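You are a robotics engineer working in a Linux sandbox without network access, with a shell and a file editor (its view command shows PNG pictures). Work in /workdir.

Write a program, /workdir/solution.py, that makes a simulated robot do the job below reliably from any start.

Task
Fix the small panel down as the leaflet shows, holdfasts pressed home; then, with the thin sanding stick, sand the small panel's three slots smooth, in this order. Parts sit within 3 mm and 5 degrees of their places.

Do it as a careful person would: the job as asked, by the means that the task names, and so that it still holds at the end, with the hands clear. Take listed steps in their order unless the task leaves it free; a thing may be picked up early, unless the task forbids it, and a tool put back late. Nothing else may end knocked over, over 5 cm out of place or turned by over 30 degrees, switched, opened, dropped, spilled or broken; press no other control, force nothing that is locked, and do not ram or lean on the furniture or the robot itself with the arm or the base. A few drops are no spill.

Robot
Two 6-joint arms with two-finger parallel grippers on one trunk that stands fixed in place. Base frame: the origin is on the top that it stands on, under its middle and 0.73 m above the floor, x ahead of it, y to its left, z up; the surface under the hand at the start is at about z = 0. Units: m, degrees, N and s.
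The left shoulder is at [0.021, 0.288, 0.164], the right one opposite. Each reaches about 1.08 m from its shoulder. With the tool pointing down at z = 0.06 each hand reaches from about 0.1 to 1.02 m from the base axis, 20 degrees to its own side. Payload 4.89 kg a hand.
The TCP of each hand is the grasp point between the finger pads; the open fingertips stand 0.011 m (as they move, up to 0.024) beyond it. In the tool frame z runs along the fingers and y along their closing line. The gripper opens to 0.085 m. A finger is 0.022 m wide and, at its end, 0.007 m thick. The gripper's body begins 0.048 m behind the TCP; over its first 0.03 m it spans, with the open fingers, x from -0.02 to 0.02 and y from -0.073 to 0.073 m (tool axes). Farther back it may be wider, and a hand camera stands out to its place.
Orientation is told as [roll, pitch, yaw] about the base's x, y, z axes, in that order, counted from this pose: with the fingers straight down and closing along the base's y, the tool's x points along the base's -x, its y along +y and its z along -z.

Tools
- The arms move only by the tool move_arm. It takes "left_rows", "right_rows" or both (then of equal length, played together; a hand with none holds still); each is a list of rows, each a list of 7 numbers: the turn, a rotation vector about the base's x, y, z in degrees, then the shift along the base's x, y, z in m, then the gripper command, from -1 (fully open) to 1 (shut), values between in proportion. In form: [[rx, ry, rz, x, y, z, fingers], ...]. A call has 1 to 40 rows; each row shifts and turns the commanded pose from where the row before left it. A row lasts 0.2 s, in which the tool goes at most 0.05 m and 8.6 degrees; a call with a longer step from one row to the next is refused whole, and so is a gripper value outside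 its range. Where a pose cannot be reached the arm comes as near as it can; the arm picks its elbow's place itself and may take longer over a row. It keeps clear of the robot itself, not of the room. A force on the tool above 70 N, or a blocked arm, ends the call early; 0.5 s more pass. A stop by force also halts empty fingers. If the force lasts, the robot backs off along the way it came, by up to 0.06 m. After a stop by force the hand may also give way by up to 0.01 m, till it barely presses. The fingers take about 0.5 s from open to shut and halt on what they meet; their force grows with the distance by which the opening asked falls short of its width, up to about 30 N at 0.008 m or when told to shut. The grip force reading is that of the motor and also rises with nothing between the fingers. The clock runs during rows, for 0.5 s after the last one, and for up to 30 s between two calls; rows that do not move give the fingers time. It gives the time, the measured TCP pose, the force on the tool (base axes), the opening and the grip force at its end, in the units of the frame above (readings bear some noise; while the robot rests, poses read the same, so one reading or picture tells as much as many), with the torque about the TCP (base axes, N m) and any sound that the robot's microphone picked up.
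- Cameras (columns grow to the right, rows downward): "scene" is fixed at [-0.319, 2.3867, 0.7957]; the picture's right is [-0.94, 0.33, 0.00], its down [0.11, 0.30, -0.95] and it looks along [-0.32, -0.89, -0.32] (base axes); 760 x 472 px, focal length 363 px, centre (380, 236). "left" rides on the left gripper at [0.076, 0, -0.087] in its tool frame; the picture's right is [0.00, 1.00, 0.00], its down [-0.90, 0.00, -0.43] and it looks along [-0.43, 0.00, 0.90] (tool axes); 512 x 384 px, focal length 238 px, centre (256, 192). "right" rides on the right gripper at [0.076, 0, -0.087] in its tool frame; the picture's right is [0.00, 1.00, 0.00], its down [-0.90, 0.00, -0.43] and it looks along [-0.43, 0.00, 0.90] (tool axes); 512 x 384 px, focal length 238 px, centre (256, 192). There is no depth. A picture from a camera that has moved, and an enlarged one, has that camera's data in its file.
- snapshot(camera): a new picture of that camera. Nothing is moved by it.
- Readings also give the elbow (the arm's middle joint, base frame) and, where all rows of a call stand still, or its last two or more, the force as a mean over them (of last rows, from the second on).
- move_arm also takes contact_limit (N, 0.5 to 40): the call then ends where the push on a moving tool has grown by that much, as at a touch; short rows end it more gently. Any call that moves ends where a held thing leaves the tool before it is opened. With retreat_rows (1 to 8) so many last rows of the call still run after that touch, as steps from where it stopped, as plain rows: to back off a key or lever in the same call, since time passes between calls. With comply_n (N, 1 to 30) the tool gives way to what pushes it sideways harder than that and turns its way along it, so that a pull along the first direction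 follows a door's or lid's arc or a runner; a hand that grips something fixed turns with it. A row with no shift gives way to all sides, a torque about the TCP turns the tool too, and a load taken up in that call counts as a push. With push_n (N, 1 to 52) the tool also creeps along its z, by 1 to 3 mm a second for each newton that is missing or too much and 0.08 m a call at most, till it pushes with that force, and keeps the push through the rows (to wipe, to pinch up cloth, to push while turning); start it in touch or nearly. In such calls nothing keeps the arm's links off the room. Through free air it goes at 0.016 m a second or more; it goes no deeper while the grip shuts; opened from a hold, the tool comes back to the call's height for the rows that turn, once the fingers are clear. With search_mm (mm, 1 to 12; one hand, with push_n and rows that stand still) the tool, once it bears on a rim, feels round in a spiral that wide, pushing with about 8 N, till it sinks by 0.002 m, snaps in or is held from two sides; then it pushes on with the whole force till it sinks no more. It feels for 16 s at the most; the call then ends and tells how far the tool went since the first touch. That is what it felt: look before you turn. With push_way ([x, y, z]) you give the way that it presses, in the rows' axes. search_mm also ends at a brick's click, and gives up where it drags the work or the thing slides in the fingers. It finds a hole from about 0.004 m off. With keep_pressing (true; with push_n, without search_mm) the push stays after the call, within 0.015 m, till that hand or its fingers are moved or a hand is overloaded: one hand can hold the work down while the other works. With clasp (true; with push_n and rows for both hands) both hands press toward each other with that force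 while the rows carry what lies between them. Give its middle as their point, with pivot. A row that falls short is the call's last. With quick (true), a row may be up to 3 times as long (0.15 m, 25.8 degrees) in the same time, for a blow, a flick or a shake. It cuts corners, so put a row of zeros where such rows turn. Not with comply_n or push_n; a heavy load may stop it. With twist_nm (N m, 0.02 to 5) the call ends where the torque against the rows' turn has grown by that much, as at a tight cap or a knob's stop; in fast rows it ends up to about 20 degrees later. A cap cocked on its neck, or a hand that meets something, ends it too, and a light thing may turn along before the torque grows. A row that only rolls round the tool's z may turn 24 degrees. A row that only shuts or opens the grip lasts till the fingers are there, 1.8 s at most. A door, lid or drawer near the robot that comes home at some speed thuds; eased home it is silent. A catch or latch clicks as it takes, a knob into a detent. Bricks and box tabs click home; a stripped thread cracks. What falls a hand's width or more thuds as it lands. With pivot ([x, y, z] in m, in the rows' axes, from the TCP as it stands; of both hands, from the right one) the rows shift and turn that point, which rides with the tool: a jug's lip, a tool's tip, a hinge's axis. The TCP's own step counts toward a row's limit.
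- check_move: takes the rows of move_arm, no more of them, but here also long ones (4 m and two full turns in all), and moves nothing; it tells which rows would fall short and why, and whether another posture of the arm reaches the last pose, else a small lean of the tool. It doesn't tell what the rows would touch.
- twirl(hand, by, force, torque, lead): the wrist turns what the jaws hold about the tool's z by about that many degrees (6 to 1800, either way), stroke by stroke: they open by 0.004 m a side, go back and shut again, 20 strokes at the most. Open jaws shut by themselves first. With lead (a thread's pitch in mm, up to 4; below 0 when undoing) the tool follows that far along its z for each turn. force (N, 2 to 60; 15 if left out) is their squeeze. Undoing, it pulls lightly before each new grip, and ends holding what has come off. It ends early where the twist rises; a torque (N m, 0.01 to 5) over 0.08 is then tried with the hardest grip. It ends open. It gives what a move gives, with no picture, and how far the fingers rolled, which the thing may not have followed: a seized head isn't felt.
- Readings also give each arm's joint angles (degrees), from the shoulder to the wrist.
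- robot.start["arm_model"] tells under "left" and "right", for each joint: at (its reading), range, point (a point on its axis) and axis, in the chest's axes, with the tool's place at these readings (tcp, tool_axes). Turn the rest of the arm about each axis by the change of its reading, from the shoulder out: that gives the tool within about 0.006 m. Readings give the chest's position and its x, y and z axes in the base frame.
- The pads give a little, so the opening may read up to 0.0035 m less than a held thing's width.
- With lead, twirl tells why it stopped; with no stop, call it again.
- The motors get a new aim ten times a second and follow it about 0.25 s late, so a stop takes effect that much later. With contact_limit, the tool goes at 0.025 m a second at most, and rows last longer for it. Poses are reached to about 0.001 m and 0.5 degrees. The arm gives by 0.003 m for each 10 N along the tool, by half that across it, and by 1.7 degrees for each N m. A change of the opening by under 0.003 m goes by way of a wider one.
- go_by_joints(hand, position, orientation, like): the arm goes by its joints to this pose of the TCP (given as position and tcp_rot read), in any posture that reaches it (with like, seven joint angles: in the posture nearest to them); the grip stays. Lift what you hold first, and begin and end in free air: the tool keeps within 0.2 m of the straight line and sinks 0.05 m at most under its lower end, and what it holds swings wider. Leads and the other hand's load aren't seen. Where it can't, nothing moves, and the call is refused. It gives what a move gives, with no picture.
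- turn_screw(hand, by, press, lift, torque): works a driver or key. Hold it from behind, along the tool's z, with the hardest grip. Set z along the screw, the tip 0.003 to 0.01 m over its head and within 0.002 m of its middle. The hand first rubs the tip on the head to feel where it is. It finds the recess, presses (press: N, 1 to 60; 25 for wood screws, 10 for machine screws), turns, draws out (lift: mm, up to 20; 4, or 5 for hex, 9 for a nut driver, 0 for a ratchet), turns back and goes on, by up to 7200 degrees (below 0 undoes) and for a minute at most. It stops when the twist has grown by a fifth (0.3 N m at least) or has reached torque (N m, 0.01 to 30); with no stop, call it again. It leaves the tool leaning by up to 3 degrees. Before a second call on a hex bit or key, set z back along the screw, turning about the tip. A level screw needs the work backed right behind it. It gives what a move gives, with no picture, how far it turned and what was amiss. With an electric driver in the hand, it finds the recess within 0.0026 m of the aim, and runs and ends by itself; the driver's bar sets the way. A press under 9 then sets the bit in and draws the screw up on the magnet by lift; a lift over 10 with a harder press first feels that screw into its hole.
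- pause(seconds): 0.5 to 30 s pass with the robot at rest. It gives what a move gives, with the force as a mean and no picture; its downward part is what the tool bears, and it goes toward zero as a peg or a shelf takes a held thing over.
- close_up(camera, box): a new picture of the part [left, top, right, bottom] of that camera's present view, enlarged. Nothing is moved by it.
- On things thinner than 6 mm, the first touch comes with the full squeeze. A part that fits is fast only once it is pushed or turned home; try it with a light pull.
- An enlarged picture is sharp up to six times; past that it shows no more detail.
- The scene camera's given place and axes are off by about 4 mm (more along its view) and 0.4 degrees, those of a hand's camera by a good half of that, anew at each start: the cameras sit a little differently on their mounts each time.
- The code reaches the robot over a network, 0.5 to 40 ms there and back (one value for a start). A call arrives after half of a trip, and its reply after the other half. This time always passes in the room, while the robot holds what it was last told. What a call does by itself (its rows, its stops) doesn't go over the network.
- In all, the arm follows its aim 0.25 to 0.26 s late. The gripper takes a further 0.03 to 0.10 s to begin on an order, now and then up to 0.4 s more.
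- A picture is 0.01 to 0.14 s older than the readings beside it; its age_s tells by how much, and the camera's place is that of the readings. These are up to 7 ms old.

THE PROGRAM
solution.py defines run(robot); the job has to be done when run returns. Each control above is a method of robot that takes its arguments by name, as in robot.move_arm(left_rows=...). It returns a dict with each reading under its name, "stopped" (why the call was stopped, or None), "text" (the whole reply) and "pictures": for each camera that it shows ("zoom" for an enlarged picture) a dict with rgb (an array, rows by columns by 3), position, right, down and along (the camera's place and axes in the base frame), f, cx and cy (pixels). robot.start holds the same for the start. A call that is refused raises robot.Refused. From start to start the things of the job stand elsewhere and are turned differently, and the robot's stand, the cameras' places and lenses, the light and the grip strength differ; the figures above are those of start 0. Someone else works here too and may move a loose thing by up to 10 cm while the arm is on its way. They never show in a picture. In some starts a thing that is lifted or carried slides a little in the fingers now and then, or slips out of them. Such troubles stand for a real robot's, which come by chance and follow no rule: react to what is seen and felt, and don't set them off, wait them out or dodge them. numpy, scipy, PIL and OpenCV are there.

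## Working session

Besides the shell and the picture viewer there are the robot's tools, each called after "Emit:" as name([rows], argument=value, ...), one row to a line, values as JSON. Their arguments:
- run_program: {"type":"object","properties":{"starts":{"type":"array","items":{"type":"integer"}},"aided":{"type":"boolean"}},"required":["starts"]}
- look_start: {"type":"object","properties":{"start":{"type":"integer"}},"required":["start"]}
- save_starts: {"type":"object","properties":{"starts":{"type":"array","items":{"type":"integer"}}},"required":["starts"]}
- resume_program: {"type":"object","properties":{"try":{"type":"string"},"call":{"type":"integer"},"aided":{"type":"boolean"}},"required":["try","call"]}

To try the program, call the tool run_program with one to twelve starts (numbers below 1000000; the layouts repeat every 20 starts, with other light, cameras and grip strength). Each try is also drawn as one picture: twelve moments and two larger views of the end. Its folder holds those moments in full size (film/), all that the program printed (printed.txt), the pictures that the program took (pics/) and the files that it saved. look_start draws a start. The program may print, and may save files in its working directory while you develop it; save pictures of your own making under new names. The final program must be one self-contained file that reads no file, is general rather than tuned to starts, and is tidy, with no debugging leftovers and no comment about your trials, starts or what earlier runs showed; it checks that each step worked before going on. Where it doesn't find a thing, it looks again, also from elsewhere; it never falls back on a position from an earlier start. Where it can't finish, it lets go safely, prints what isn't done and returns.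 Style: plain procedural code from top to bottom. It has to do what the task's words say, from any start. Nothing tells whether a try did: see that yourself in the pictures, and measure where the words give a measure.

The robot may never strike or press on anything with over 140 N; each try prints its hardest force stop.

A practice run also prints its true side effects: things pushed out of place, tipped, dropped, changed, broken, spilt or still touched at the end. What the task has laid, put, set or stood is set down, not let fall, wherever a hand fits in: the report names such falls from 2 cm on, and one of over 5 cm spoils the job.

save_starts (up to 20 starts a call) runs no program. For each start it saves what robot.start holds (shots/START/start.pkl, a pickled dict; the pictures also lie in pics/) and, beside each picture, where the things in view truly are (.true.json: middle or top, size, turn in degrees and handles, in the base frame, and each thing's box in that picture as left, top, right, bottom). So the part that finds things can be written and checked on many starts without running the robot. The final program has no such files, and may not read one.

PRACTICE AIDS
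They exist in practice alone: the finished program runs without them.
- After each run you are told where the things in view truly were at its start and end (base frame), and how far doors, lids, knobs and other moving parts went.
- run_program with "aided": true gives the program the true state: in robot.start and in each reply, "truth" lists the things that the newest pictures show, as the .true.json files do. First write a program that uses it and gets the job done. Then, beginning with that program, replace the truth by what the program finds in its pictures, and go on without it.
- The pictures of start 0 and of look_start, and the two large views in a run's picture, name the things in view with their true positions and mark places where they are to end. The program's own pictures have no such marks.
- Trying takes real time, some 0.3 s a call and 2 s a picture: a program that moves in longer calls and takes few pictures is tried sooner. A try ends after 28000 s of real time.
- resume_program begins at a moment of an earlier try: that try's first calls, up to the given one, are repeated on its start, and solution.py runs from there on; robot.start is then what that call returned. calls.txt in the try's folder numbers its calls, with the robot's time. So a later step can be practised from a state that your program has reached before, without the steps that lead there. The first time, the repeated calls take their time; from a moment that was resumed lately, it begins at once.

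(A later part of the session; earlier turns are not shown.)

```bash
cd /workdir && cat src/1_shapes.py src/2_arm.py
```

```text
"""Fix the small panel down on the base board as the leaflet shows, then sand its three slots.

Poses are 4 x 4 matrices in the base frame; lengths are in metres, angles in degrees.
"""
import itertools
from contextlib import suppress

import cv2
import numpy as np
from scipy.ndimage import gaussian_filter1d, map_coordinates, maximum_filter, uniform_filter1d
from scipy.optimize import least_squares
from scipy.spatial import ConvexHull
from scipy.spatial.transform import Rotation

HANDS = ("left", "right")
SIDE = {"left": 1, "right": -1}
OTHER = {"left": "right", "right": "left"}
S = {}  # what the program knows: robot, newest readings, camera mounts, things, loads


# ---------------------------------------------------------------- poses

def shift(x=0.0, y=0.0, z=0.0):
    pose = np.eye(4)
    pose[:3, 3] = x, y, z
    return pose


def turn(x=0.0, y=0.0, z=0.0):
    """Pose for a rotation vector in degrees."""
    pose = np.eye(4)
    pose[:3, :3] = Rotation.from_rotvec([x, y, z], degrees=True).as_matrix()
    return pose


def inverse(pose):
    return np.linalg.inv(pose)


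def apply(pose, points):
    return np.asarray(points, float) @ pose[:3, :3].T + pose[:3, 3]


def unit(vector):
    return np.asarray(vector, float) / np.linalg.norm(vector)


def heading(pose):
    return np.degrees(np.arctan2(pose[1, 0], pose[0, 0]))


def difference(a, b):
    """Rotation vector and shift, in base axes, that lead from pose a to pose b."""
    return Rotation.from_matrix(b[:3, :3] @ a[:3, :3].T).as_rotvec(degrees=True), b[:3, 3] - a[:3, 3]


def apart(a, b):
    """Distance and angle between two poses."""
    angle, way = difference(a, b)
    return np.linalg.norm(way), np.linalg.norm(angle)


DOWN = turn(y=180)  # fingers straight down, closing along y
GOLDEN_ANGLE = np.pi * (3 - np.sqrt(5))  # in radians; steps of it spread points evenly round a centre


# ---------------------------------------------------------------- shapes, as lists of convex parts

def box(xs, ys, zs):
    return np.array(list(itertools.product(xs, ys, zs)), float)


def rod(start, end, radius, end_radius=None):
    start, end = np.array(start, float), np.array(end, float)
    along = unit(end - start)
    across = unit(np.cross(along, [0, 1, 0]))
    angles = np.arange(16)[:, None] * np.pi / 8
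    ring = np.cos(angles) * across + np.sin(angles) * np.cross(along, across)
    return np.vstack([start + radius * ring, end + (end_radius or radius) * ring])


# The board's frame lies in its top, x pointing away from the robot. Blocks and panel have their
# origin in the middle of their underside; a holdfast and the stick at their lower tip.
BOARD_HEIGHT, BLOCK_HEIGHT, PANEL_HEIGHT, STAND_HEIGHT = 0.025, 0.05, 0.02, 0.05
PINS = [(x, y) for x in (-0.07, 0.03) for y in (-0.109, 0.109)]
SCREWS = [(x, y) for x in (-0.105, 0.105) for y in (-0.155, 0.155)]
HOLES = [(0.0818, -0.099), (0.0818, 0.099)]
WORK_X = -0.02
SLOTS, SLOT_HALF_WIDTH, SLOT_HALF_LENGTH = (-0.066, 0.0, 0.066), 0.011, 0.0425
SHANK_LENGTH, SHANK_RADIUS, PAD_HEIGHT = 0.123, 0.0065, 0.091
HOOK = np.array([(0, 0, 0.1135), (-0.016, 0, 0.115), (-0.031, 0, 0.1095), (-0.04, 0, 0.098)])
BALANCE = {"holdfast": 0.072, "stick": 0.108}  # they balance about this far from their tips
STICK_LENGTH, PAPER_LENGTH, PAPER_RADIUS = 0.2, 0.09, 0.0075
STAND_HOLES = [(-0.075, 0.012), (0.0, 0.012), (0.07, 0.012)]

PARTS = {
    "board": [box((-0.12, 0.12), (-0.17, 0.17), (-BOARD_HEIGHT, 0))]
             + [rod((x, y, 0), (x, y, 0.02), 0.006) for x, y in PINS],
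    "block": [box((-0.08, 0.08), (-0.028, 0.028), (0, BLOCK_HEIGHT)),
              np.vstack([box((-0.042, 0.042), (0.012, 0.028), (BLOCK_HEIGHT, 0.059)),
                         box((-0.039, 0.039), (0.0155, 0.0245), (0.064,))])],
    "panel": [box((s * 0.0425, s * 0.0805), (-0.135, 0.135), (0, PANEL_HEIGHT)) for s in (-1, 1)]
             + [box((s * 0.0495, s * 0.0735), (-0.159, 0.159), (0.005, 0.015)) for s in (-1, 1)]
             + [box((-0.0425, 0.0425), (y - 0.022, y + 0.022), (0, PANEL_HEIGHT))
                for y in (-0.099, -0.033, 0.033, 0.099)],
    "holdfast": [np.vstack([rod((0, 0, 0), (0, 0, 0.004), 0.0045, SHANK_RADIUS),
                            rod((0, 0, 0.12), (0, 0, SHANK_LENGTH), SHANK_RADIUS, 0.0045)]),
                 *[rod(start, end, 0.005) for start, end in zip(HOOK, HOOK[1:])],
                 box((-0.053, -0.029), (-0.01, 0.01), (PAD_HEIGHT, PAD_HEIGHT + 0.005))],
    "stick": [box((-0.009, 0.009), (-0.0075, 0.0075), (PAPER_LENGTH, STICK_LENGTH)),
              rod((0, 0, 0), (0, 0, PAPER_LENGTH), PAPER_RADIUS)],
    "stand": [box((-0.1, 0.1), (-0.045, 0.045), (0, STAND_HEIGHT))],
    "leaflet": [np.vstack([box((-0.0965, 0.0965), (-0.21, 0.21), (0,)), box((0.057,), (-0.21, 0.21), (0.265,))])],
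}
FACES = {kind: [np.unique(ConvexHull(part).equations.round(6), axis=0) for part in parts]
         for kind, parts in PARTS.items()}


def kind_of(name):
    return name.split()[0]


def depth_outside(kind, points):
    """How far points, in a thing's own frame, lie outside it."""
    return np.min([(points @ faces[:, :3].T + faces[:, 3]).max(-1) for faces in FACES[kind]], axis=0)


def skin(kind):
    """Points spread over a thing's surface."""
    corners = np.vstack(PARTS[kind])
    axes = [np.linspace(a, b, int((b - a) / 0.012) + 2) for a, b in zip(corners.min(0), corners.max(0))]
    grid = box(*axes)
    shanks = [np.linspace(part[:16].mean(0), part[-16:].mean(0), 12) for part in PARTS[kind] if len(part) >= 32]
    return np.vstack([corners, grid[abs(depth_outside(kind, grid)) < 0.002]] + shanks)


SKIN = {kind: skin(kind) for kind in ("block", "panel", "holdfast", "stick")}


# ---------------------------------------------------------------- the robot's own shape

OPEN = 0.085
WALL_X = 0.745
CAMERA_AT = np.array([0.076, 0.0, -0.087])


def fingertip(width):
    """How far the fingertips stand beyond the TCP at this opening."""
    return np.sqrt(0.0575 ** 2 - (width / 2 - 0.0055) ** 2) - 0.033


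def chain(start, end, radius, count):
    return np.column_stack([np.linspace(start, end, count), np.full(count, radius)])


def gripper_balls(width):
    """Balls (x, y, z, radius) that fill the gripper, in the tool frame."""
    tip, half = fingertip(width), width / 2
    balls = [chain((0, 0, -0.115), (0, 0, -0.19), 0.04, 4), chain((0, -0.015, -0.071), (0, 0.015, -0.071), 0.023, 3),
             [[-0.042, 0, -0.102, 0.025], [0.081, 0, -0.098, 0.021], [0.052, 0, -0.115, 0.012]]]
    for s in (-1, 1):
        pad = s * (half + 0.004)
        balls += [chain((x, pad, tip - 0.004), (x, pad, tip - 0.034), 0.004, 6) for x in (-0.007, 0, 0.007)]
        balls += [chain((0, s * (half + 0.007), tip - 0.012), (0, s * (half + 0.007), tip - 0.034), 0.007, 3),
                  chain((0, s * (half + 0.016), tip - 0.05), (0, s * (0.046 + half / 4), -0.078), 0.017, 4),
                  chain((0, s * (half + 0.008), tip - 0.055), (0, s * 0.013, -0.078), 0.018, 3)]
    return np.vstack(balls)


def arm_plane(hand, position, along):
    """Wrist centre, the arm's forward and inward directions and the axis of its second wrist joint."""
    wrist = position - 0.242 * along
    out = (wrist - S["shoulder"][hand])[:2]
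    bearing = np.arctan2(out[1], out[0]) + SIDE[hand] * np.arcsin(0.134 / max(np.linalg.norm(out), 0.135))
    forward = np.array([np.cos(bearing), np.sin(bearing), 0])
    inward = SIDE[hand] * np.array([np.sin(bearing), -np.cos(bearing), 0])
    return wrist, forward, inward, SIDE[hand] * unit(np.cross(inward, along))


def wrist_roll(hand, pose):
    """The last joint's angle at this tool pose."""
    axis = arm_plane(hand, pose[:3, 3], pose[:3, 2])[3]
    return SIDE[hand] * np.degrees(np.arctan2(-axis @ pose[:3, 1], -axis @ pose[:3, 0]))


def pose_with_roll(hand, position, along, roll):
    axis = arm_plane(hand, position, along)[3]
    pose = shift(*position)
    pose[:3, :3] = np.column_stack([-axis, np.cross(axis, along), along])
    return pose @ turn(z=-SIDE[hand] * roll)


def arm_balls(hand, pose, width):
    """Balls that fill the hand and forearm, balls that fill the rest, and whether the joints allow the pose."""
    along, shoulder = pose[:3, 2], S["shoulder"][hand]
    wrist, forward, inward, axis = arm_plane(hand, pose[:3, 3], along)
    second = wrist - 0.1 * axis
    first = second - 0.127 * inward
    out, up = (first - shoulder) @ forward, first[2] - shoulder[2]
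    bend = np.arccos(np.clip((out ** 2 + up ** 2 - 0.425 ** 2 - 0.392 ** 2) / (2 * 0.425 * 0.392), -1, 1))
    lean = np.arctan2(out, up) - np.arctan2(0.392 * np.sin(bend), 0.425 + 0.392 * np.cos(bend))
    elbow = shoulder + 0.425 * (np.sin(lean) * forward + [0, 0, np.cos(lean)])
    nod = np.degrees(lean + bend + np.arctan2(axis[2], axis @ forward))
    allowed = (15 < np.degrees(bend) < 157 and -60 < nod < 265 and abs(along @ inward) < 0.94
               and abs(wrist_roll(hand, pose)) < 173 and np.linalg.norm((wrist - shoulder)[:2]) > 0.17)
    gripper = gripper_balls(width)
    gripper[:, :3] = apply(pose, gripper[:, :3])
    outer = np.vstack([gripper, chain(wrist + 0.03 * along, wrist - 0.03 * along, 0.044, 3),
                       chain(second - 0.025 * axis, wrist, 0.043, 5), chain(first - 0.02 * inward, second, 0.044, 6),
                       chain(first, elbow, 0.042, 12)])
    cap = [[*(shoulder + 0.19 * inward + 0.04 * (np.cos(a) * forward + [0, 0, np.sin(a)])), 0.026] for a in np.arange(10) * np.pi / 5]
    inner = np.vstack([chain(shoulder * [1, 1, 0], shoulder, 0.07, 4), cap,
                       chain(shoulder, shoulder + 0.16 * inward, 0.064, 5),
                       chain(shoulder + 0.138 * inward, elbow + 0.138 * inward, 0.052, 11),
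                       chain(elbow, elbow + 0.16 * inward, 0.06, 5)])
    return outer, inner, allowed


MAST = chain((0, 0, 0), (-0.04, 0, 0.9), 0.05, 20)


def gap(balls, others):
    return (np.linalg.norm(balls[:, None, :3] - others[:, :3], axis=2) - balls[:, 3:] - others[:, 3]).min()


def room_around(balls, ignore):
    """The least distance from these balls to the things on the bench and to the wall."""
    room = WALL_X - (balls[:, 0] + balls[:, 3]).max()
    for name, pose in S["things"].items():
        near = balls[np.linalg.norm(balls[:, :3] - pose[:3, 3], axis=1) < 0.45]
        if name not in ignore and len(near):
            room = min(room, (depth_outside(kind_of(name), apply(inverse(pose), near[:, :3])) - near[:, 3]).min())
    return room


def robot_balls(hand):
    return np.vstack(arm_balls(hand, tool_pose(hand), grip_width(hand))[:2])


def clearance(hand, pose, width, ignore=(), load=None, other=None):
    """The least distance that an arm and its load (name, pose in the hand) would keep from everything.
    The places of fingers and load are known better than the arm's, so their distances count for more."""
    outer, inner, allowed = arm_balls(hand, pose, width)
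    if not allowed:
        return -1.0
    other = robot_balls(OTHER[hand]) if other is None else other
    fingers, bulky = outer[outer[:, 3] < 0.01], outer[outer[:, 3] > 0.01]
    room = min(3 * room_around(fingers, ignore), room_around(bulky, ignore), (bulky[:, 2] - bulky[:, 3]).min(),
               0.006 + 8 * (fingers[:, 2] - fingers[:, 3]).min(),
               gap(bulky[:-6], inner) - 0.01, gap(bulky, MAST), gap(np.vstack([bulky, inner]), other) - 0.01)
    if load:
        points = apply(pose @ load[1], SKIN[kind_of(load[0])])
        points = np.column_stack([points, np.zeros(len(points))])
        room = min(room, 2 * room_around(points, ignore), 2 * points[:, 2].min(),
                   gap(points[::3], np.vstack([inner, MAST, other[other[:, 3] > 0.01]])) - 0.01)
    return room


# ---------------------------------------------------------------- moving

class Trouble(Exception):
    """A step did not go as it should."""


def call(control, **arguments):
    try:
        reply = getattr(S["robot"], control)(**arguments)
    except S["robot"].Refused as why:
        raise Trouble(f"the robot refused a call: {why}")
    if "left_position" in reply:
        S["now"] = reply
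    return reply


def tool_pose(hand):
    pose = shift(*S["now"][hand + "_position"])
    pose[:3, :3] = Rotation.from_euler("xyz", S["now"][hand + "_tcp_rot"], degrees=True).as_matrix()
    return pose @ DOWN


def load_pose(hand):
    return tool_pose(hand) @ S["load"][hand][1]


def grip_width(hand):
    return S["now"][hand + "_grip_width"]


def force(hand):
    return np.array(S["now"][hand + "_contact_force"])


def rows_through(hand, start, poses):
    fingers = 1 - S["opening"][hand] / (OPEN / 2)
    return [[*map(float, np.concatenate(difference(a, b))), fingers] for a, b in zip([start] + poses, poses)]


def play(hand, poses, rest=0, **options):
    """Takes the tool through these poses, one row each, then rests for some rows."""
    rows = rows_through(hand, tool_pose(hand), poses + poses[-1:] * rest)
    for first in range(0, len(rows), 40):
        reply = call("move_arm", **{hand + "_rows": rows[first:first + 40]}, **options)
        log("   ", hand, len(rows), options, tool_pose(hand)[:3, 3], "F", force(hand), "w", grip_width(hand), [line for line in reply["text"].split("\n") if not line.startswith(("clock", "left", "right", "chest"))] or "")
        if reply["stopped"]:
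            break
    return reply


def line(start, goal, step=0.02):
    """Poses along the straight way from start to goal."""
    angle, way = difference(start, goal)
    count = int(max(np.linalg.norm(way) / step, np.linalg.norm(angle) / 5)) + 1
    return [shift(*(start[:3, 3] + way * t)) @ turn(*(angle * t)) @ shift(*-start[:3, 3]) @ start
            for t in np.arange(1, count + 1) / count]


def sweep(hand, start, goal):
    """Poses along the straight way from start to goal, with the wrist turning within its range."""
    rolls = wrist_roll(hand, start), wrist_roll(hand, goal)
    count = int(max(np.divide(apart(start, goal), (0.035, 7.5)).max(), abs(rolls[0] - rolls[1]) / 7.5)) + 1
    while count < 200:
        poses = [pose_with_roll(hand, (1 - t) * start[:3, 3] + t * goal[:3, 3],
                                unit((1 - t) * start[:3, 2] + t * goal[:3, 2]), (1 - t) * rolls[0] + t * rolls[1])
                 for t in np.arange(1, count + 1) / count]
        excess = max(np.divide(apart(a, b), (0.035, 7.5)).max() for a, b in zip([start] + poses, poses))
        if excess <= 1:
            return poses
        count = int(count * excess) + 1
    return None


def set_opening(hand, width):
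    S["opening"][hand] = width
    play(hand, [tool_pose(hand)], rest=3)
    return grip_width(hand)


def settle(hand, goal, tolerance=0.0005):
    """A short straight move, corrected until the readings agree with the goal."""
    for _ in range(4):
        reply = play(hand, line(tool_pose(hand), goal), rest=2)
        if reply["stopped"] or np.less(apart(tool_pose(hand), goal), (tolerance, 0.25)).all():
            break
    return reply


def raised(pose, height):
    return shift(z=max(height - pose[2, 3], 0)) @ pose


def way_out(pose, is_free):
    """A pose close by that can be reached from this one, and from which the hand can rise."""
    for distance, rise, bearing in [(0, 0, 0), *itertools.product((0.04, 0.08, 0.13), (0.03, 0.005), (0, 1, -1, 2, -2, 4))]:
        out = shift(distance * np.cos(bearing * np.pi / 4), distance * np.sin(bearing * np.pi / 4), rise) @ pose
        if is_free(line(pose, out) + line(out, raised(out, 0.24), 0.03)):
            return out
    return pose


def routes(hand, start, goal, is_free):
    """Ways from start to goal, the low and direct ones first."""
    roll = (wrist_roll(hand, start) + wrist_roll(hand, goal)) / 2
    middle = (start[1, 3] + goal[1, 3]) / 2
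    first, last = way_out(start, is_free), way_out(goal, is_free)
    for via in (None, (0.34, middle), (0.42, middle), (0.38, start[1, 3]), (0.36, 0.3 * SIDE[hand]), (0.25, 0.0)):
        for height in (0, 0.1, 0.13, 0.16, 0.19, 0.22, 0.25, 0.28, 0.31, 0.35, 0.41):
            if 0 < height <= min(start[2, 3], goal[2, 3]):
                continue
            stops = [start, first, raised(first, height), raised(last, height), last, goal]
            if via:
                place = np.array([*via, max(height, (start[2, 3] + goal[2, 3]) / 2)])
                stops.insert(3, pose_with_roll(hand, place, np.array([0, 0, -1.0]), roll))
            legs = [sweep(hand, a, b) for a, b in zip(stops, stops[1:]) if not np.allclose(a, b)]
            if None not in legs:
                yield sum(legs, []) or [goal]


def within_reach(hand, poses):
    rows = rows_through(hand, tool_pose(hand), poses[::-(len(poses) // 40 + 1)][::-1])
    return hand + " hand would fall short" not in call("check_move", **{hand + "_rows": rows})


def travel(hand, goal):
    """Takes a hand to a pose by a way that keeps clear of everything."""
    start, other = tool_pose(hand), robot_balls(OTHER[hand])

    def room(pose):
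        return clearance(hand, pose, grip_width(hand), load=S["load"][hand], other=other)

    def is_free(poses):
        """Near the two ends, the way need not be roomier than they are."""
        return all(room(pose) > min([margin] + [there - 0.003 + growth * apart(pose, end)[0] for end, there in ends]) for pose in poses)

    ends = [(end, room(end)) for end in (start, goal)]
    for margin, growth in ((0.03, 0.25), (0.015, 0.1), (0.005, 0.03)):
        for poses in routes(hand, start, goal, is_free):
            if is_free(poses) and within_reach(hand, poses):
                log("travel", hand, goal[:3, 3], "margin", margin, "rows", len(poses), "top", max(p[2, 3] for p in poses), "ends", ends[0][1], ends[1][1])
                stopped = play(hand, poses, rest=2)["stopped"]
                if stopped or not np.less(apart(tool_pose(hand), goal), (0.012, 4)).all():
                    raise Trouble(f"the {hand} hand did not get through: {stopped or 'it fell short'}")
                return
    raise Trouble(f"the {hand} hand has no free way")
```

```bash
cd /workdir && cat src/3_vision.py
```

```text
# ---------------------------------------------------------------- pictures

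# For each kind: weights on log red, green and blue that make it stand out, and its usual contrast in them.
# Only differences within one picture are used, so exposure and colour cast drop out.
TINTS = {"board": ((0, 2, -1), 0.45), "block": ((1, -1.6, 0.6), 0.11), "panel": ((1, 0, -1), 0.4),
         "holdfast": ((-1.5, 0, 0.5), 0.55), "stick": ((1, 0, -1), 0.25), "stand": ((0.5, 0.5, 0), 0.5),
         "paper": ((1, -1.6, 0.6), 0.22), "light": ((0.5, 0.5, 0), 0.7), "leaflet": ((0, 0, 1), 0.25)}
# Dark round marks on a thing: x, y, z, radius.
MARKS = {"board": [(x, y, 0.0005, 0.0041) for x, y in SCREWS] + [(x, y, 0, 0.0077) for x, y in HOLES],
         "stand": [(x, y, STAND_HEIGHT, 0.0085) for x, y in STAND_HOLES]}


def tint_of(kind, colours):
    weights, contrast = TINTS[kind]
    return colours @ np.float32(weights) / contrast


def camera_frame(hand, raw):
    """A picture's camera pose. Its place is taken from the tool's reading, which is the truer one."""
    pose = shift(*apply(tool_pose(hand), CAMERA_AT))
    pose[:3, :3] = Rotation.from_matrix(np.column_stack([raw["right"], raw["down"], raw["along"]])).as_matrix()
    return pose


def camera_pose(picture):
    return picture["given"] @ S["mount"][picture["hand"]]


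def project(picture, points, camera=None):
    local = apply(inverse(camera_pose(picture) if camera is None else camera), points)
    return local[..., :2] / np.maximum(local[..., 2:], 0.005) * picture["f"] + picture["centre"]


def sample(image, pixels):
    pixels = np.asarray(pixels, np.float32)
    return cv2.remap(image, pixels[..., 0], pixels[..., 1], cv2.INTER_LINEAR, borderValue=0)


def pixel_rays(picture):
    """Rays of unit depth through every fourth pixel, in the camera's frame."""
    height, width = picture["log"].shape[:2]
    pixels = np.dstack(np.meshgrid(np.arange(1.5, width, 4), np.arange(1.5, height, 4)))
    return np.dstack([(pixels - picture["centre"]) / picture["f"], np.ones(pixels.shape[:2])])


def prepare(hand, raw):
    """A picture's log colours and camera, and a mask of the pixels that the robot does not fill."""
    picture = {"hand": hand, "given": camera_frame(hand, raw), "f": raw["f"], "centre": np.array([raw["cx"], raw["cy"]]) - 0.5,
               "log": np.log(cv2.GaussianBlur(raw["rgb"].astype(np.float32), (0, 0), 0.6) + 8)}
    rays = pixel_rays(picture)
    rays /= np.linalg.norm(rays, axis=2, keepdims=True)
    balls = np.vstack([robot_balls(h) for h in HANDS] + [MAST])
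    centres = apply(inverse(camera_pose(picture)), balls[:, :3])
    tangents = (centres ** 2).sum(1) - (balls[:, 3] + 0.0015) ** 2
    ahead = (tangents > 0) & (centres[:, 2] > 0.015)
    free = ~(rays @ centres[ahead].T > np.sqrt(tangents[ahead])).any(2)
    picture["free"] = cv2.resize(free.astype(np.float32), raw["rgb"].shape[1::-1])
    return picture


def look(hand, points=None):
    """A picture from a hand's camera, enlarged to the given points if there are any."""
    if points is not None:
        lens = S["lens"][hand]
        pixels = project(lens, points, tool_pose(hand) @ lens["on tool"])
        low, high = np.clip([pixels.min(0), pixels.max(0)], 0, 2 * lens["centre"])
        size = np.array([4, 3]) * int(max(((high - low + 12) / [4, 3]).max(), 22))
        if size[0] < 1.7 * lens["centre"][0]:
            corner = np.clip((low + high - size) / 2, 0, 2 * lens["centre"] - size).astype(int)
            reply = call("close_up", camera=hand, box=[*map(int, corner), *map(int, corner + size)])
            return prepare(hand, reply["pictures"]["zoom"])
    return prepare(hand, call("snapshot", camera=hand)["pictures"][hand])


def corners(name, pose, margin=0.012):
    points = np.vstack(PARTS[kind_of(name)])
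    return apply(pose, box(*zip(points.min(0) - margin, points.max(0) + margin)))


# ---------------------------------------------------------------- fitting a shape to pictures

def outline(kind, pose, picture, spacing=6.0):
    """Points of a thing's outline in a picture (in its own frame) and the outward directions in the picture."""
    points, normals, hulls = [], [], []
    for part in PARTS[kind][:1 if kind == "board" else None]:
        pixels = project(picture, apply(pose, part))
        hull = cv2.convexHull(pixels.astype(np.float32), returnPoints=False)[:, 0]
        edges = pixels[np.roll(hull, -1)] - pixels[hull]
        lengths = np.linalg.norm(edges, axis=1)
        outward = edges[:, ::-1] * [1, -1] / np.maximum(lengths, 1e-9)[:, None]
        hulls.append((outward, (outward * pixels[hull]).sum(1)))
        ends = np.cumsum(lengths)
        places = np.linspace(0, ends[-1], int(min(ends[-1] / spacing, 250)) + 1, endpoint=False) + 0.5
        edge = np.searchsorted(ends, places) % len(hull)
        share = 1 - (ends[edge] - places)[:, None] / np.maximum(lengths[edge, None], 1e-9)
        points.append((1 - share) * part[hull[edge]] + share * part[np.roll(hull, -1)[edge]])
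        normals.append(outward[edge])
    points, normals = np.vstack(points), np.vstack(normals)
    beyond = project(picture, apply(pose, points)) + 3 * normals
    bare = np.all([(beyond @ outward.T - offsets).max(1) > 1 for outward, offsets in hulls], axis=0) & (kind != "stand")
    points, normals = [points[bare]], [normals[bare]]
    angles = np.arange(16) * np.pi / 8
    filled = kind == "stand" and not S["stick taken"]  # the stick stands in the first hole
    for x, y, z, radius in MARKS.get(kind, ())[filled:]:
        points.append(np.column_stack([x + radius * np.cos(angles), y + radius * np.sin(angles), np.full(16, z)]))
        pixels = project(picture, apply(pose, points[-1]))
        inward = (np.roll(pixels, 1, axis=0) - np.roll(pixels, -1, axis=0))[:, ::-1] * [-1, 1]
        normals.append(inward / np.linalg.norm(inward, axis=1, keepdims=True))
    return np.vstack(points), np.vstack(normals)


def first_hit(name, points, eye):
    """The share of the way from the eye to each point at which another thing is met; 1 where none is."""
    shares = np.ones(len(points))
    loads = [(S["load"][hand][0], load_pose(hand)) for hand in HANDS if S["load"][hand]]
    for other, pose in [*S["things"].items(), *loads]:
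        if other != name and kind_of(other) != "holdfast":
            for faces in FACES[kind_of(other)]:
                near, far = (apply(inverse(pose), p) @ faces[:, :3].T + faces[:, 3] + 0.002 for p in (eye, points))
                cut = near / (near - far + 1e-12)
                enters, leaves = np.where(far < near, cut, 0).max(1), np.where(far > near, cut, 1).min(1)
                shares = np.where(enters < leaves, np.minimum(shares, enters), shares)
    return shares


def hidden(name, points, eye):
    return first_hit(name, points, eye) < 0.99


def find_edges(name, pose, picture, reach):
    """Looks across the expected outline for the thing's edge. Gives the outline points that are in view,
    their directions, the edge pixels, whether each is a clear edge, and metres per pixel."""
    kind = kind_of(name)
    points, normals = outline(kind, pose, picture)
    world = apply(pose, points)
    pixels, scale = project(picture, world), apply(inverse(camera_pose(picture)), world)[:, 2] / picture["f"]
    if not len(points):
        return points, normals, pixels, np.zeros(0, bool), scale
    seen = (sample(picture["free"], pixels[:, None] + [[-4], [0], [4]] * normals[:, None]).min(1) > 0.99) & (scale > 0)
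    seen &= ~hidden(name, world, camera_pose(picture)[:3, 3])
    points, normals, pixels, scale = points[seen], normals[seen], pixels[seen], scale[seen]
    if not len(points):
        return points, normals, pixels, np.zeros(0, bool), scale
    span = np.clip(reach / scale, 2.0, 40.0)[:, None]
    steps = np.arange(-int(span.max()) - 4, int(span.max()) + 4.1, 0.5)
    across = pixels[:, None] + steps[:, None] * normals[:, None]
    colours = np.mean([sample(picture["log"], across + side * normals[:, None, ::-1] * [1, -1]) for side in (-1.2, 0, 1.2)], 0)
    outwards = -gaussian_filter1d(colours, 3.0, axis=1, order=1) * 8
    fall = tint_of(kind, outwards)
    if kind == "stick":  # its bare wood is paler than the panel, and stands out from the board only by its shadow
        wood = np.maximum(abs(fall), tint_of("light", outwards))
        fall = np.where(points[:, 2:] < PAPER_LENGTH + 0.0005, tint_of("paper", outwards), wood)
    sharp = np.linalg.norm(gaussian_filter1d(np.exp(colours), 1.6, axis=1, order=1), axis=2)
    usable = (abs(steps) <= span) & (sample(picture["free"], across) > 0.99)
    merit = np.clip(fall, 0, 0.6) * sharp * usable
    peak = np.clip((merit * (1.3 - abs(steps) / span)).argmax(1), 1, len(steps) - 2)
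    rows = np.arange(len(points))
    before, top, after = (sharp[rows, peak + k] for k in (-1, 0, 1))
    offset = steps[peak] + np.clip(0.25 * (after - before) / np.maximum(2 * top - before - after, 1e-6), -0.5, 0.5)
    return points, normals, pixels + offset[:, None] * normals, (fall[rows, peak] > 0.25) & (merit[rows, peak] > 0), scale


def nudge(numbers):
    return shift(*numbers[3:6]) @ turn(*numbers[:3])


def fit(name, pose, pictures, give, reach=0.008, pivot=None, calibrate=False):
    """Moves a pose until the thing's outline lies on the edges in the pictures. give tells how freely it may
    turn about and shift along the axes of pivot. Returns the pose and the share of the outline that agrees."""
    pivot = shift(*corners(name, pose).mean(0)) if pivot is None else pivot
    start, mounts = inverse(pivot) @ pose, dict(S["mount"])
    give = np.concatenate([give] + [[0.5] * 3 + [0.004] * 3] * (2 * calibrate) + [[0.3]])  # last: blur, in pixels
    numbers = np.zeros(len(give))

    def misses(scaled):
        moved = pivot @ nudge(scaled * give) @ start
        errors = [scaled * 0.6]
        for picture, (points, normals, edges, clear, _) in zip(pictures, found):
            camera = picture["given"] @ mounts[picture["hand"]]
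            if calibrate:
                camera = camera @ nudge((scaled * give)[6 + 6 * HANDS.index(picture["hand"]):])
            miss = ((project(picture, apply(moved, points[clear]), camera) - edges[clear]) * normals[clear]).sum(1)
            miss += scaled[-1] * give[-1]
            errors.append(np.sign(miss) * np.sqrt(np.log1p((miss / softness) ** 2)) * softness)
        return np.concatenate(errors)

    for share, softness in ((1.0, 4.0), (0.6, 2.0), (0.3, 1.0), (0.15, 0.6)):
        found = [find_edges(name, pose, picture, reach * share) for picture in pictures]
        numbers = least_squares(misses, numbers, max_nfev=12).x
        pose = pivot @ nudge(numbers * give) @ start
        for k, hand in enumerate(HANDS[:2 * calibrate]):
            S["mount"][hand] = mounts[hand] @ nudge((numbers * give)[6 + 6 * k:])
    return pose, agreement(name, pose, pictures)


def agreement(name, pose, pictures):
    """The share of a thing's outline, as far as it is in view, that lies on clear edges.
    A holdfast's hook counts as much as its shank, and the stick's paper as much as its handle."""
    kind, good, places = kind_of(name), [], []
    shadow = 0.0015 * (kind == "holdfast")  # it looks wider where it lies in its own shadow
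    for picture in pictures:
        points, normals, edges, clear, scale = find_edges(name, pose, picture, 0.0025 + shadow)
        miss = ((edges - project(picture, apply(pose, points))) * normals).sum(1) * scale
        good.append(clear & (abs(miss - shadow / 2) < np.maximum(1.2 * scale, 0.001 + shadow / 2)))
        places.append(points)
    good, places = np.concatenate(good), np.vstack(places)
    telling = places[:, 0] < -0.01 if kind == "holdfast" else places[:, 2] < PAPER_LENGTH
    if kind in BALANCE and min(telling.sum(), (~telling).sum()) > 8:
        return np.sqrt(good[telling].mean() * good[~telling].sum() / ((~telling).sum() + 4))
    return good.sum() / (len(good) + 8)


def lip_outward(pose, pictures):
    """Of a block's two possible poses, the one whose lip lies on the sharper edges."""
    rim = np.vstack([np.linspace((-0.036, 0.012, 0.05), (0.036, 0.012, 0.05), 12),
                     np.linspace((-0.036, 0.0155, 0.064), (0.036, 0.0155, 0.064), 12)]
                    + [np.linspace((x, 0.014, 0.056), (x, 0.021, 0.056), 6) for x in (-0.042, 0.042)])
    choices, scores = (pose, pose @ turn(z=180)), np.zeros(2)
    for picture in pictures:
        sight = unit(camera_pose(picture)[:3, 3] - pose[:3, 3])
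        pixels = np.array([project(picture, apply(choice, rim)) for choice in choices])
        slopes = cv2.dilate(np.linalg.norm(np.gradient(picture["log"][..., 0]), axis=0), np.ones((3, 3)))
        seen = sample(picture["free"], pixels).min(0) > 0.99
        scores += (np.minimum(sample(slopes, pixels), 0.15) * seen).sum(1) * (1 - (sight @ pose[:3, 1]) ** 2) ** 12
    return choices[scores.argmax()]


ON_BENCH = (0.01, 0.01, 10, 0.02, 0.02, 0.00001)
ANY_WAY = (8, 8, 10, 0.02, 0.02, 0.008)


def upright(pose, within=3.0):
    return pose[2, 2] > np.cos(np.radians(within))


def freedom(kind, pose):
    """How a thing may differ from a pose: a thing that stands flat can only slide and turn."""
    if kind == "stick" and upright(pose):
        return 1, 1, 3, 0.003, 0.003, 0.0005
    return ON_BENCH if kind != "holdfast" and upright(pose, 0.5) else ANY_WAY


# ---------------------------------------------------------------- searching the bench

CELL = 0.003
MAP_X, MAP_Y, MAP_Z = np.arange(-0.09, 0.81, CELL), np.arange(-0.99, 0.75, CELL), np.arange(0.007, 0.17, 0.006)


def on_our_bench():
    return abs(MAP_Y - S["things"]["board"][1, 3]) < 0.68


def plan_view(kind, pictures, height):
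    """How the kind's tint stands out on a level plane, averaged over the pictures that see each place."""
    places = np.dstack([*np.meshgrid(MAP_X, MAP_Y, indexing="ij"), np.full((len(MAP_X), len(MAP_Y)), height)])
    total, count = np.zeros(places.shape[:2], np.float32), np.zeros(places.shape[:2], np.float32)
    for picture in pictures:
        pixels = project(picture, places)
        sight = places - camera_pose(picture)[:3, 3]
        weight = (sample(picture["free"], pixels) > 0.99) * (sight[..., 2] ** 2 / (sight ** 2).sum(2)) ** 6
        tint = tint_of(kind, picture["log"])
        tint -= np.median(tint[picture["free"] > 0.99])
        total += weight * sample(tint if kind == "stand" else np.maximum(tint, 0), pixels)
        count += weight
    return np.where(count > 0.003, total / np.maximum(count, 1e-6), np.nan).astype(np.float32)


def probes(kind):
    """Pairs of places just inside and just outside the outline of a thing that stands flat, seen from above."""
    if kind == "leaflet":
        return [((-0.087, y), (-0.106, y)) for y in np.linspace(-0.2, 0.2, 24)]
    above = {"hand": "left", "given": shift(z=10) @ turn(x=180) @ inverse(S["mount"]["left"]), "f": 1e4, "centre": np.zeros(2)}
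    points, normals = outline(kind, np.eye(4), above, 14 if kind == "block" else 30)
    inner = 0.005 if kind == "stand" else 0.006
    return [(point - inner * normal, point + 0.008 * normal) for point, normal in zip(points[:, :2], normals * [1, -1])]


def search_level(kind, pictures, level, height, headings, count):
    """The likeliest poses of a thing that stands flat at some level, with its outline at the given height."""
    view, margin = plan_view(kind, pictures, height), 75
    padded = np.pad(view, margin, constant_values=np.nan)
    best, best_heading = np.zeros(view.shape, np.float32), np.zeros(view.shape)
    pairs = np.array(probes(kind))
    for angle in headings:
        score = np.zeros(view.shape, np.float32)
        for pair in np.rint(pairs @ turn(z=angle)[:2, :2].T / CELL).astype(int) + margin:
            inside, outside = (padded[i:i + view.shape[0], j:j + view.shape[1]] for i, j in pair)
            score += np.fmax(np.minimum(inside - outside, 1), -0.1)
        best_heading[score > best] = angle
        best = np.maximum(best, score)
    if kind not in ("board", "leaflet"):
        best *= on_our_bench()
    poses = []
    for _ in range(14):
        i, j = np.unravel_index(best.argmax(), best.shape)
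        poses.append(shift(MAP_X[i], MAP_Y[j], level) @ turn(z=best_heading[i, j]))
        best[max(i - 8, 0):i + 9, max(j - 8, 0):j + 9] = 0
    return [pose for pose in poses if not taken(kind, pose, 0.018)][:count]


def streak_volume(tint, pictures):
    """For a stack of level planes: how well the pictures agree that a thin streak of this tint passes through each place."""
    total, count = np.zeros((2, len(MAP_X), len(MAP_Y), len(MAP_Z)), np.float32)
    floor = np.dstack([*np.meshgrid(MAP_X, MAP_Y, indexing="ij"), np.zeros(total.shape[:2])])
    for picture in pictures:
        camera, size = camera_pose(picture), picture["free"].shape[::-1]
        streaks = np.minimum(cv2.morphologyEx(tint_of(tint, picture["log"]), cv2.MORPH_TOPHAT, np.ones((15, 15))), 1)
        rays = pixel_rays(picture)
        depth = first_hit("", apply(camera, rays.reshape(-1, 3)), camera[:3, 3]).reshape(rays.shape[:2])
        depth = cv2.resize(depth.astype(np.float32), size) * (picture["free"] > 0.99)
        local = apply(inverse(camera), floor).astype(np.float32)
        for level, height in enumerate(MAP_Z):
            places = local + np.float32(height * camera[2, :3])
            pixels = places[..., :2] * (picture["f"] / np.maximum(places[..., 2:], 0.05)) + np.float32(picture["centre"])
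            seen = sample(depth, pixels) > np.maximum(places[..., 2], 0.05)
            total[..., level] += seen * sample(streaks, pixels)
            count[..., level] += seen
    return total / (count + 1.5) * on_our_bench()[:, None]


def search_space(kind, pictures, count):
    """The likeliest poses of a holdfast or the stick that may lie or lean in any way. First the shank or
    the paper is sought as a straight streak, then which end is which and where the hook points."""
    tint, length = {"holdfast": ("holdfast", SHANK_LENGTH), "stick": ("paper", PAPER_LENGTH)}[kind]
    volume = streak_volume(tint, pictures)
    corner, cell = np.array([MAP_X[0], MAP_Y[0], MAP_Z[0]]), np.array([CELL, CELL, MAP_Z[1] - MAP_Z[0]])

    def strength(points):
        return map_coordinates(volume, np.moveaxis((points - corner) / cell, -1, 0), order=1, mode="nearest") - (points[..., 2] < 0)

    peaks = np.argwhere((volume == maximum_filter(volume, 5)) & (volume > 0.1))
    peaks = peaks[np.argsort(-volume[tuple(peaks.T)])[:250]] * cell + corner
    rises, bearings = np.linspace(0, 1, 900), np.arange(900) * GOLDEN_ANGLE
    ways = np.column_stack([np.sqrt(1 - rises ** 2) * np.cos(bearings), np.sqrt(1 - rises ** 2) * np.sin(bearings), rises])
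    steps, streaks = np.linspace(-length, length, 41), []
    for peak in peaks:
        scores = uniform_filter1d(strength(peak + steps[:, None, None] * ways), 21, axis=0)[10:31]
        step, way = np.unravel_index(scores.argmax(), scores.shape)
        streaks.append((scores.max(), peak + steps[step + 10] * ways[way], ways[way]))
    poses, tried = [], []
    for _, middle, way in sorted(streaks, key=lambda streak: -streak[0]):
        if len(poses) < count and all(np.linalg.norm(middle - there) > 0.02 or abs(way @ along) < 0.96 for there, along in tried):
            tried.append((middle, way))
            for along in (way, -way):
                pose = shift(*middle - along * length / 2) @ turn(z=np.degrees(np.arctan2(along[1], along[0]))) @ turn(y=np.degrees(np.arccos(along[2])))
                rolls = [pose @ turn(z=angle) for angle in (range(0, 360, 10) if kind == "holdfast" else [90])]
                pose = max(rolls, key=lambda rolled: strength(apply(rolled, HOOK)).sum())
                poses += [] if taken(kind, pose, 0.015) else [pose]
    return poses


# For each kind: how many there may be, the least agreement, and the ways in which it stands flat, the usual
# one first: height of its origin, height of its outline and headings.
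SOUGHT = {"board": (1, 0.5, [(BOARD_HEIGHT, BOARD_HEIGHT, range(-30, 31, 3))]),
          "leaflet": (2, 0.45, [(0, 0, range(-30, 31, 3))]),
          "stand": (1, 0.5, [(0, STAND_HEIGHT, range(0, 360, 4))]),
          "panel": (1, 0.55, [(z, z + PANEL_HEIGHT, range(0, 180, 3)) for z in (0, 0.03, 0.075)]),
          "block": (2, 0.5, [(z, z + BLOCK_HEIGHT, range(0, 180, 5)) for z in (0, 0.025, 0.04)]),
          "holdfast": (2, 0.68, []), "stick": (1, 0.55, [])}
LOOSE_KINDS = ("stand", "panel", "block", "holdfast", "stick")


def stick_home(stand):
    return stand @ shift(*STAND_HOLES[0], 0.008) @ turn(z=90)


def refit(name, pose, pictures):
    kind = kind_of(name)
    pivot = pose if kind == "stick" and upright(pose) else None
    return fit(name, pose, pictures, freedom(kind, pose), pivot=pivot)


def overlap(kind, pose, other_kind, other_pose):
    """How deep a thing would stand inside another."""
    points = SKIN[kind] if kind in SKIN else np.vstack([PARTS[kind][0], PARTS[kind][0].mean(0)])
    return -depth_outside(other_kind, apply(inverse(other_pose) @ pose, points)).min()


def taken(kind, pose, depth):
    """Whether a known thing fills this place. Pins, holdfasts and the stick may stand in holes."""
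    drilled = {"block": "board", "holdfast": "board", "stick": "stand"}.get(kind) if upright(pose, 10) else None
    return any(overlap(kind, pose, kind_of(name), there) > depth for name, there in S["things"].items() if name != drilled)


def guesses(kind, pictures):
    """Batches of poses in which a thing may be, the likeliest first."""
    if kind == "stick" and "stand" in S["things"]:
        yield [stick_home(S["things"]["stand"])]
    for way in SOUGHT[kind][2]:
        yield search_level(kind, pictures, *way, 8 if kind == "leaflet" else 4)
    if kind in BALANCE:
        yield search_space(kind, pictures, 14)
    if kind == "holdfast":
        yield [seat @ turn(z=angle) for seat in free_seats(kind) for angle in range(0, 360, 20)]


def find(kind, pictures):
    """Seeks the things of a kind that aren't known yet. Tells whether all are known then."""
    wanted, least, _ = SOUGHT[kind]
    missing = [name for name in [kind, kind + " 2"][:wanted] if name not in S["things"]]
    for batch in guesses(kind, pictures) if missing else ():
        results = [refit(missing[0], pose, pictures) for pose in batch]
        if kind == "stand" and not S["stick taken"]:
            results = [(pose, np.sqrt(share * refit("stick", stick_home(pose), pictures)[1])) for pose, share in results]
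        for pose, share in sorted(results, key=lambda result: -result[1]):
            log("  guess", kind, round(share, 2), taken(kind, pose, 0.004), corners(kind, pose).mean(0))
            if missing and share > least and not taken(kind, pose, 0.004):
                S["things"][missing.pop(0)] = lip_outward(pose, pictures) if kind == "block" else pose
        if not missing:
            break
    return not missing
```

```bash
cd /workdir && cat src/4_survey.py
```

```text
# ---------------------------------------------------------------- where things belong

def named(kind):
    return [name for name in S["things"] if kind_of(name) == kind]


def work_frame():
    """The pose of the panel when it lies on the blocks."""
    return S["things"]["board"] @ shift(WORK_X, 0, BLOCK_HEIGHT)


def seats(kind):
    """The poses in which a part belongs on the board."""
    if kind == "block":
        return [work_frame() @ turn(z=angle) @ shift(0, PINS[1][1], -BLOCK_HEIGHT) for angle in (0, 180)]
    if kind == "panel":
        return [work_frame() @ turn(z=angle) for angle in (0, 180)]
    return [S["things"]["board"] @ shift(x, y, BLOCK_HEIGHT + PANEL_HEIGHT - PAD_HEIGHT) for x, y in HOLES]


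def parts_to_be():
    """All parts as they will sit on the board."""
    return {f"{kind} to be {k}": seat for kind in ("block", "panel", "holdfast") for k, seat in enumerate(seats(kind))}


def as_if(things, function, *arguments):
    """What a function would give if these were the things on the bench."""
    known, S["things"] = S["things"], things
    try:
        return function(*arguments)
    finally:
        S["things"] = known


def in_place(name):
    kind = kind_of(name)
    if kind not in ("block", "panel", "holdfast"):
        return False
    middle = shift(*SKIN[kind].mean(0))
    return any(np.less(apart(S["things"][name] @ middle, seat @ middle), (0.003, 4)).all() for seat in seats(kind))


def loose(kind):
    return [name for name in named(kind) if not in_place(name)]


def free_seats(kind):
    filled = [S["things"][name] for name in named(kind) if in_place(name)]
    return [seat for seat in seats(kind) if all(apart(seat, pose)[0] > 0.02 for pose in filled)]


def over_board(name):
    """Whether any of a thing is on or over the board."""
    points = apply(inverse(S["things"]["board"]) @ S["things"][name], SKIN[kind_of(name)])
    return ((abs(points[:, :2]) < PARTS["board"][0].max(0)[:2] - 0.003).all(1) & (points[:, 2] > -0.005)).any()


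# ---------------------------------------------------------------- looking about

def gaze(target, distance, yaw=0.0, slant=0.0):
    """The tool pose whose camera looks at a point from a distance, clear of the fingers."""
    return (shift(*target) @ turn(z=yaw) @ turn(y=slant) @ shift(z=distance)
            @ turn(y=11) @ DOWN @ shift(*-CAMERA_AT))


def parking(hand):
    return gaze((0.34, 0.48 * SIDE[hand], 0), 0.5)


def park(hand):
    S["opening"][hand] = S["opening"][hand] if S["load"][hand] else OPEN
    if apart(tool_pose(hand), parking(hand))[0] > 0.02:
        travel(hand, parking(hand))


def view_from(hand, pose, points=None):
    park(OTHER[hand])
    travel(hand, pose)
    return look(hand, points)


# Places from above which the bench is searched: a first round, and a second for what that did not find.
ROUNDS = [[("left", 0.36, 0.42, 0), ("left", 0.24, 0.12, 0), ("left", 0.5, 0.08, 0), ("right", 0.45, -0.45, 0),
           ("right", 0.27, -0.33, 0), ("right", 0.19, -0.1, 0), ("right", 0.5, -0.17, 0)],
          [("right", 0.58, -0.33, 40), ("right", 0.36, -0.2, -40), ("right", 0.3, -0.55, -60), ("left", 0.17, 0.0, 0),
           ("left", 0.38, 0.2, 40), ("left", 0.55, 0.32, -40), ("left", 0.27, 0.5, 60)]]


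def overview(places):
    return [view_from(hand, gaze((x, y, 0), 0.5, yaw)) for hand, x, y, yaw in places]


def calibrate(pictures):
    """Measures the board and how both cameras sit on their mounts, from several sides."""
    board = S["things"]["board"]
    close = [view_from(hand, gaze(board[:3, 3], 0.38, yaw, slant), corners("board", board))
             for hand in ("right", "left") for yaw, slant in ((-70, -22), (0, 12), (70, -22))]
    for _ in range(2):
        board, share = fit("board", board, pictures + close, ON_BENCH, calibrate=True)
    log("board", board[:3, 3], heading(board), share, [difference(np.eye(4), S["mount"][h]) for h in HANDS])
    if share < SOUGHT["board"][1]:
        raise Trouble("the board could not be measured")
    S["things"]["board"], S["calibrated"] = board, True
    return close


def confirm(pictures):
    """Measures the loose things anew, and forgets those that the pictures no longer show."""
    for name, known in list(S["things"].items()):
        kind = kind_of(name)
        if kind in LOOSE_KINDS and name not in S["fast"] and not (kind == "block" and not loose("panel") and "panel" in S["things"]):
            pose, share = refit(name, known, pictures)
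            log("confirm", name, round(share, 2), apart(pose, known))
            if share < SOUGHT[kind][1]:
                del S["things"][name]
            elif not in_place(name) or apart(pose, known)[0] > 0.004:
                S["things"][name] = pose


def survey():
    """Finds everything on the bench."""
    pictures = []
    for places in ROUNDS:
        pictures += overview(places)
        if not find("board", pictures):
            continue
        if not S["calibrated"]:
            find("leaflet", pictures)
            calibrate(pictures)
        confirm(pictures)
        if all([find(kind, pictures) for kind in LOOSE_KINDS]):
            log("things", [(n, p[:3, 3].round(4), round(heading(p), 1), round(np.degrees(np.arccos(min(p[2, 2], 1))))) for n, p in S["things"].items()])
            return
    missing = [kind for kind in ("board",) + LOOSE_KINDS if len(named(kind)) < SOUGHT[kind][0]]
    raise Trouble("not found: " + ", ".join(missing))


def begin(robot):
    start = robot.start
    S.update({"robot": robot, "now": start, "shoulder": {}, "lens": {}, "mount": {}, "opening": {}, "load": {},
              "things": {}, "calibrated": False, "failed grips": [], "laid down": set(), "fast": set(),
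              "stick taken": False, "rough": list(itertools.product(SLOTS, (-1, 1))), "inspected": False, "inspections": 0})
    for hand in HANDS:
        raw = start["pictures"][hand]
        S["shoulder"][hand] = np.add(start["arm_model"][hand]["point"][0], start["chest position"])
        S["lens"][hand] = {"f": raw["f"], "centre": np.array([raw["cx"], raw["cy"]]),
                           "on tool": inverse(tool_pose(hand)) @ camera_frame(hand, raw)}
        S["opening"][hand], S["load"][hand], S["mount"][hand] = OPEN, None, np.eye(4)
    for hand in HANDS:
        play(hand, line(tool_pose(hand), raised(tool_pose(hand), 0.36)))


def side_views(hand):
    return [(distance, 90 * SIDE[hand] + yaw, slant) for yaw in (0, -15, 15, -35, 35, -60, 60)
            for slant in (55, 45, 35) for distance in (0.3, 0.38)]


def watch(hand, name, points, views):
    """Takes a hand to the first of the views (distance, yaw, slant) from which it sees these points of a thing freely."""
    for view in views:
        pose = gaze(np.mean(points, axis=0), *view)
        if not hidden(name, points, apply(pose, CAMERA_AT)).any() and clearance(hand, pose, OPEN) > 0.03:
            log("watch", hand, view)
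            return travel(hand, pose)
    raise Trouble(f"the {hand} hand finds no place to look from")
```

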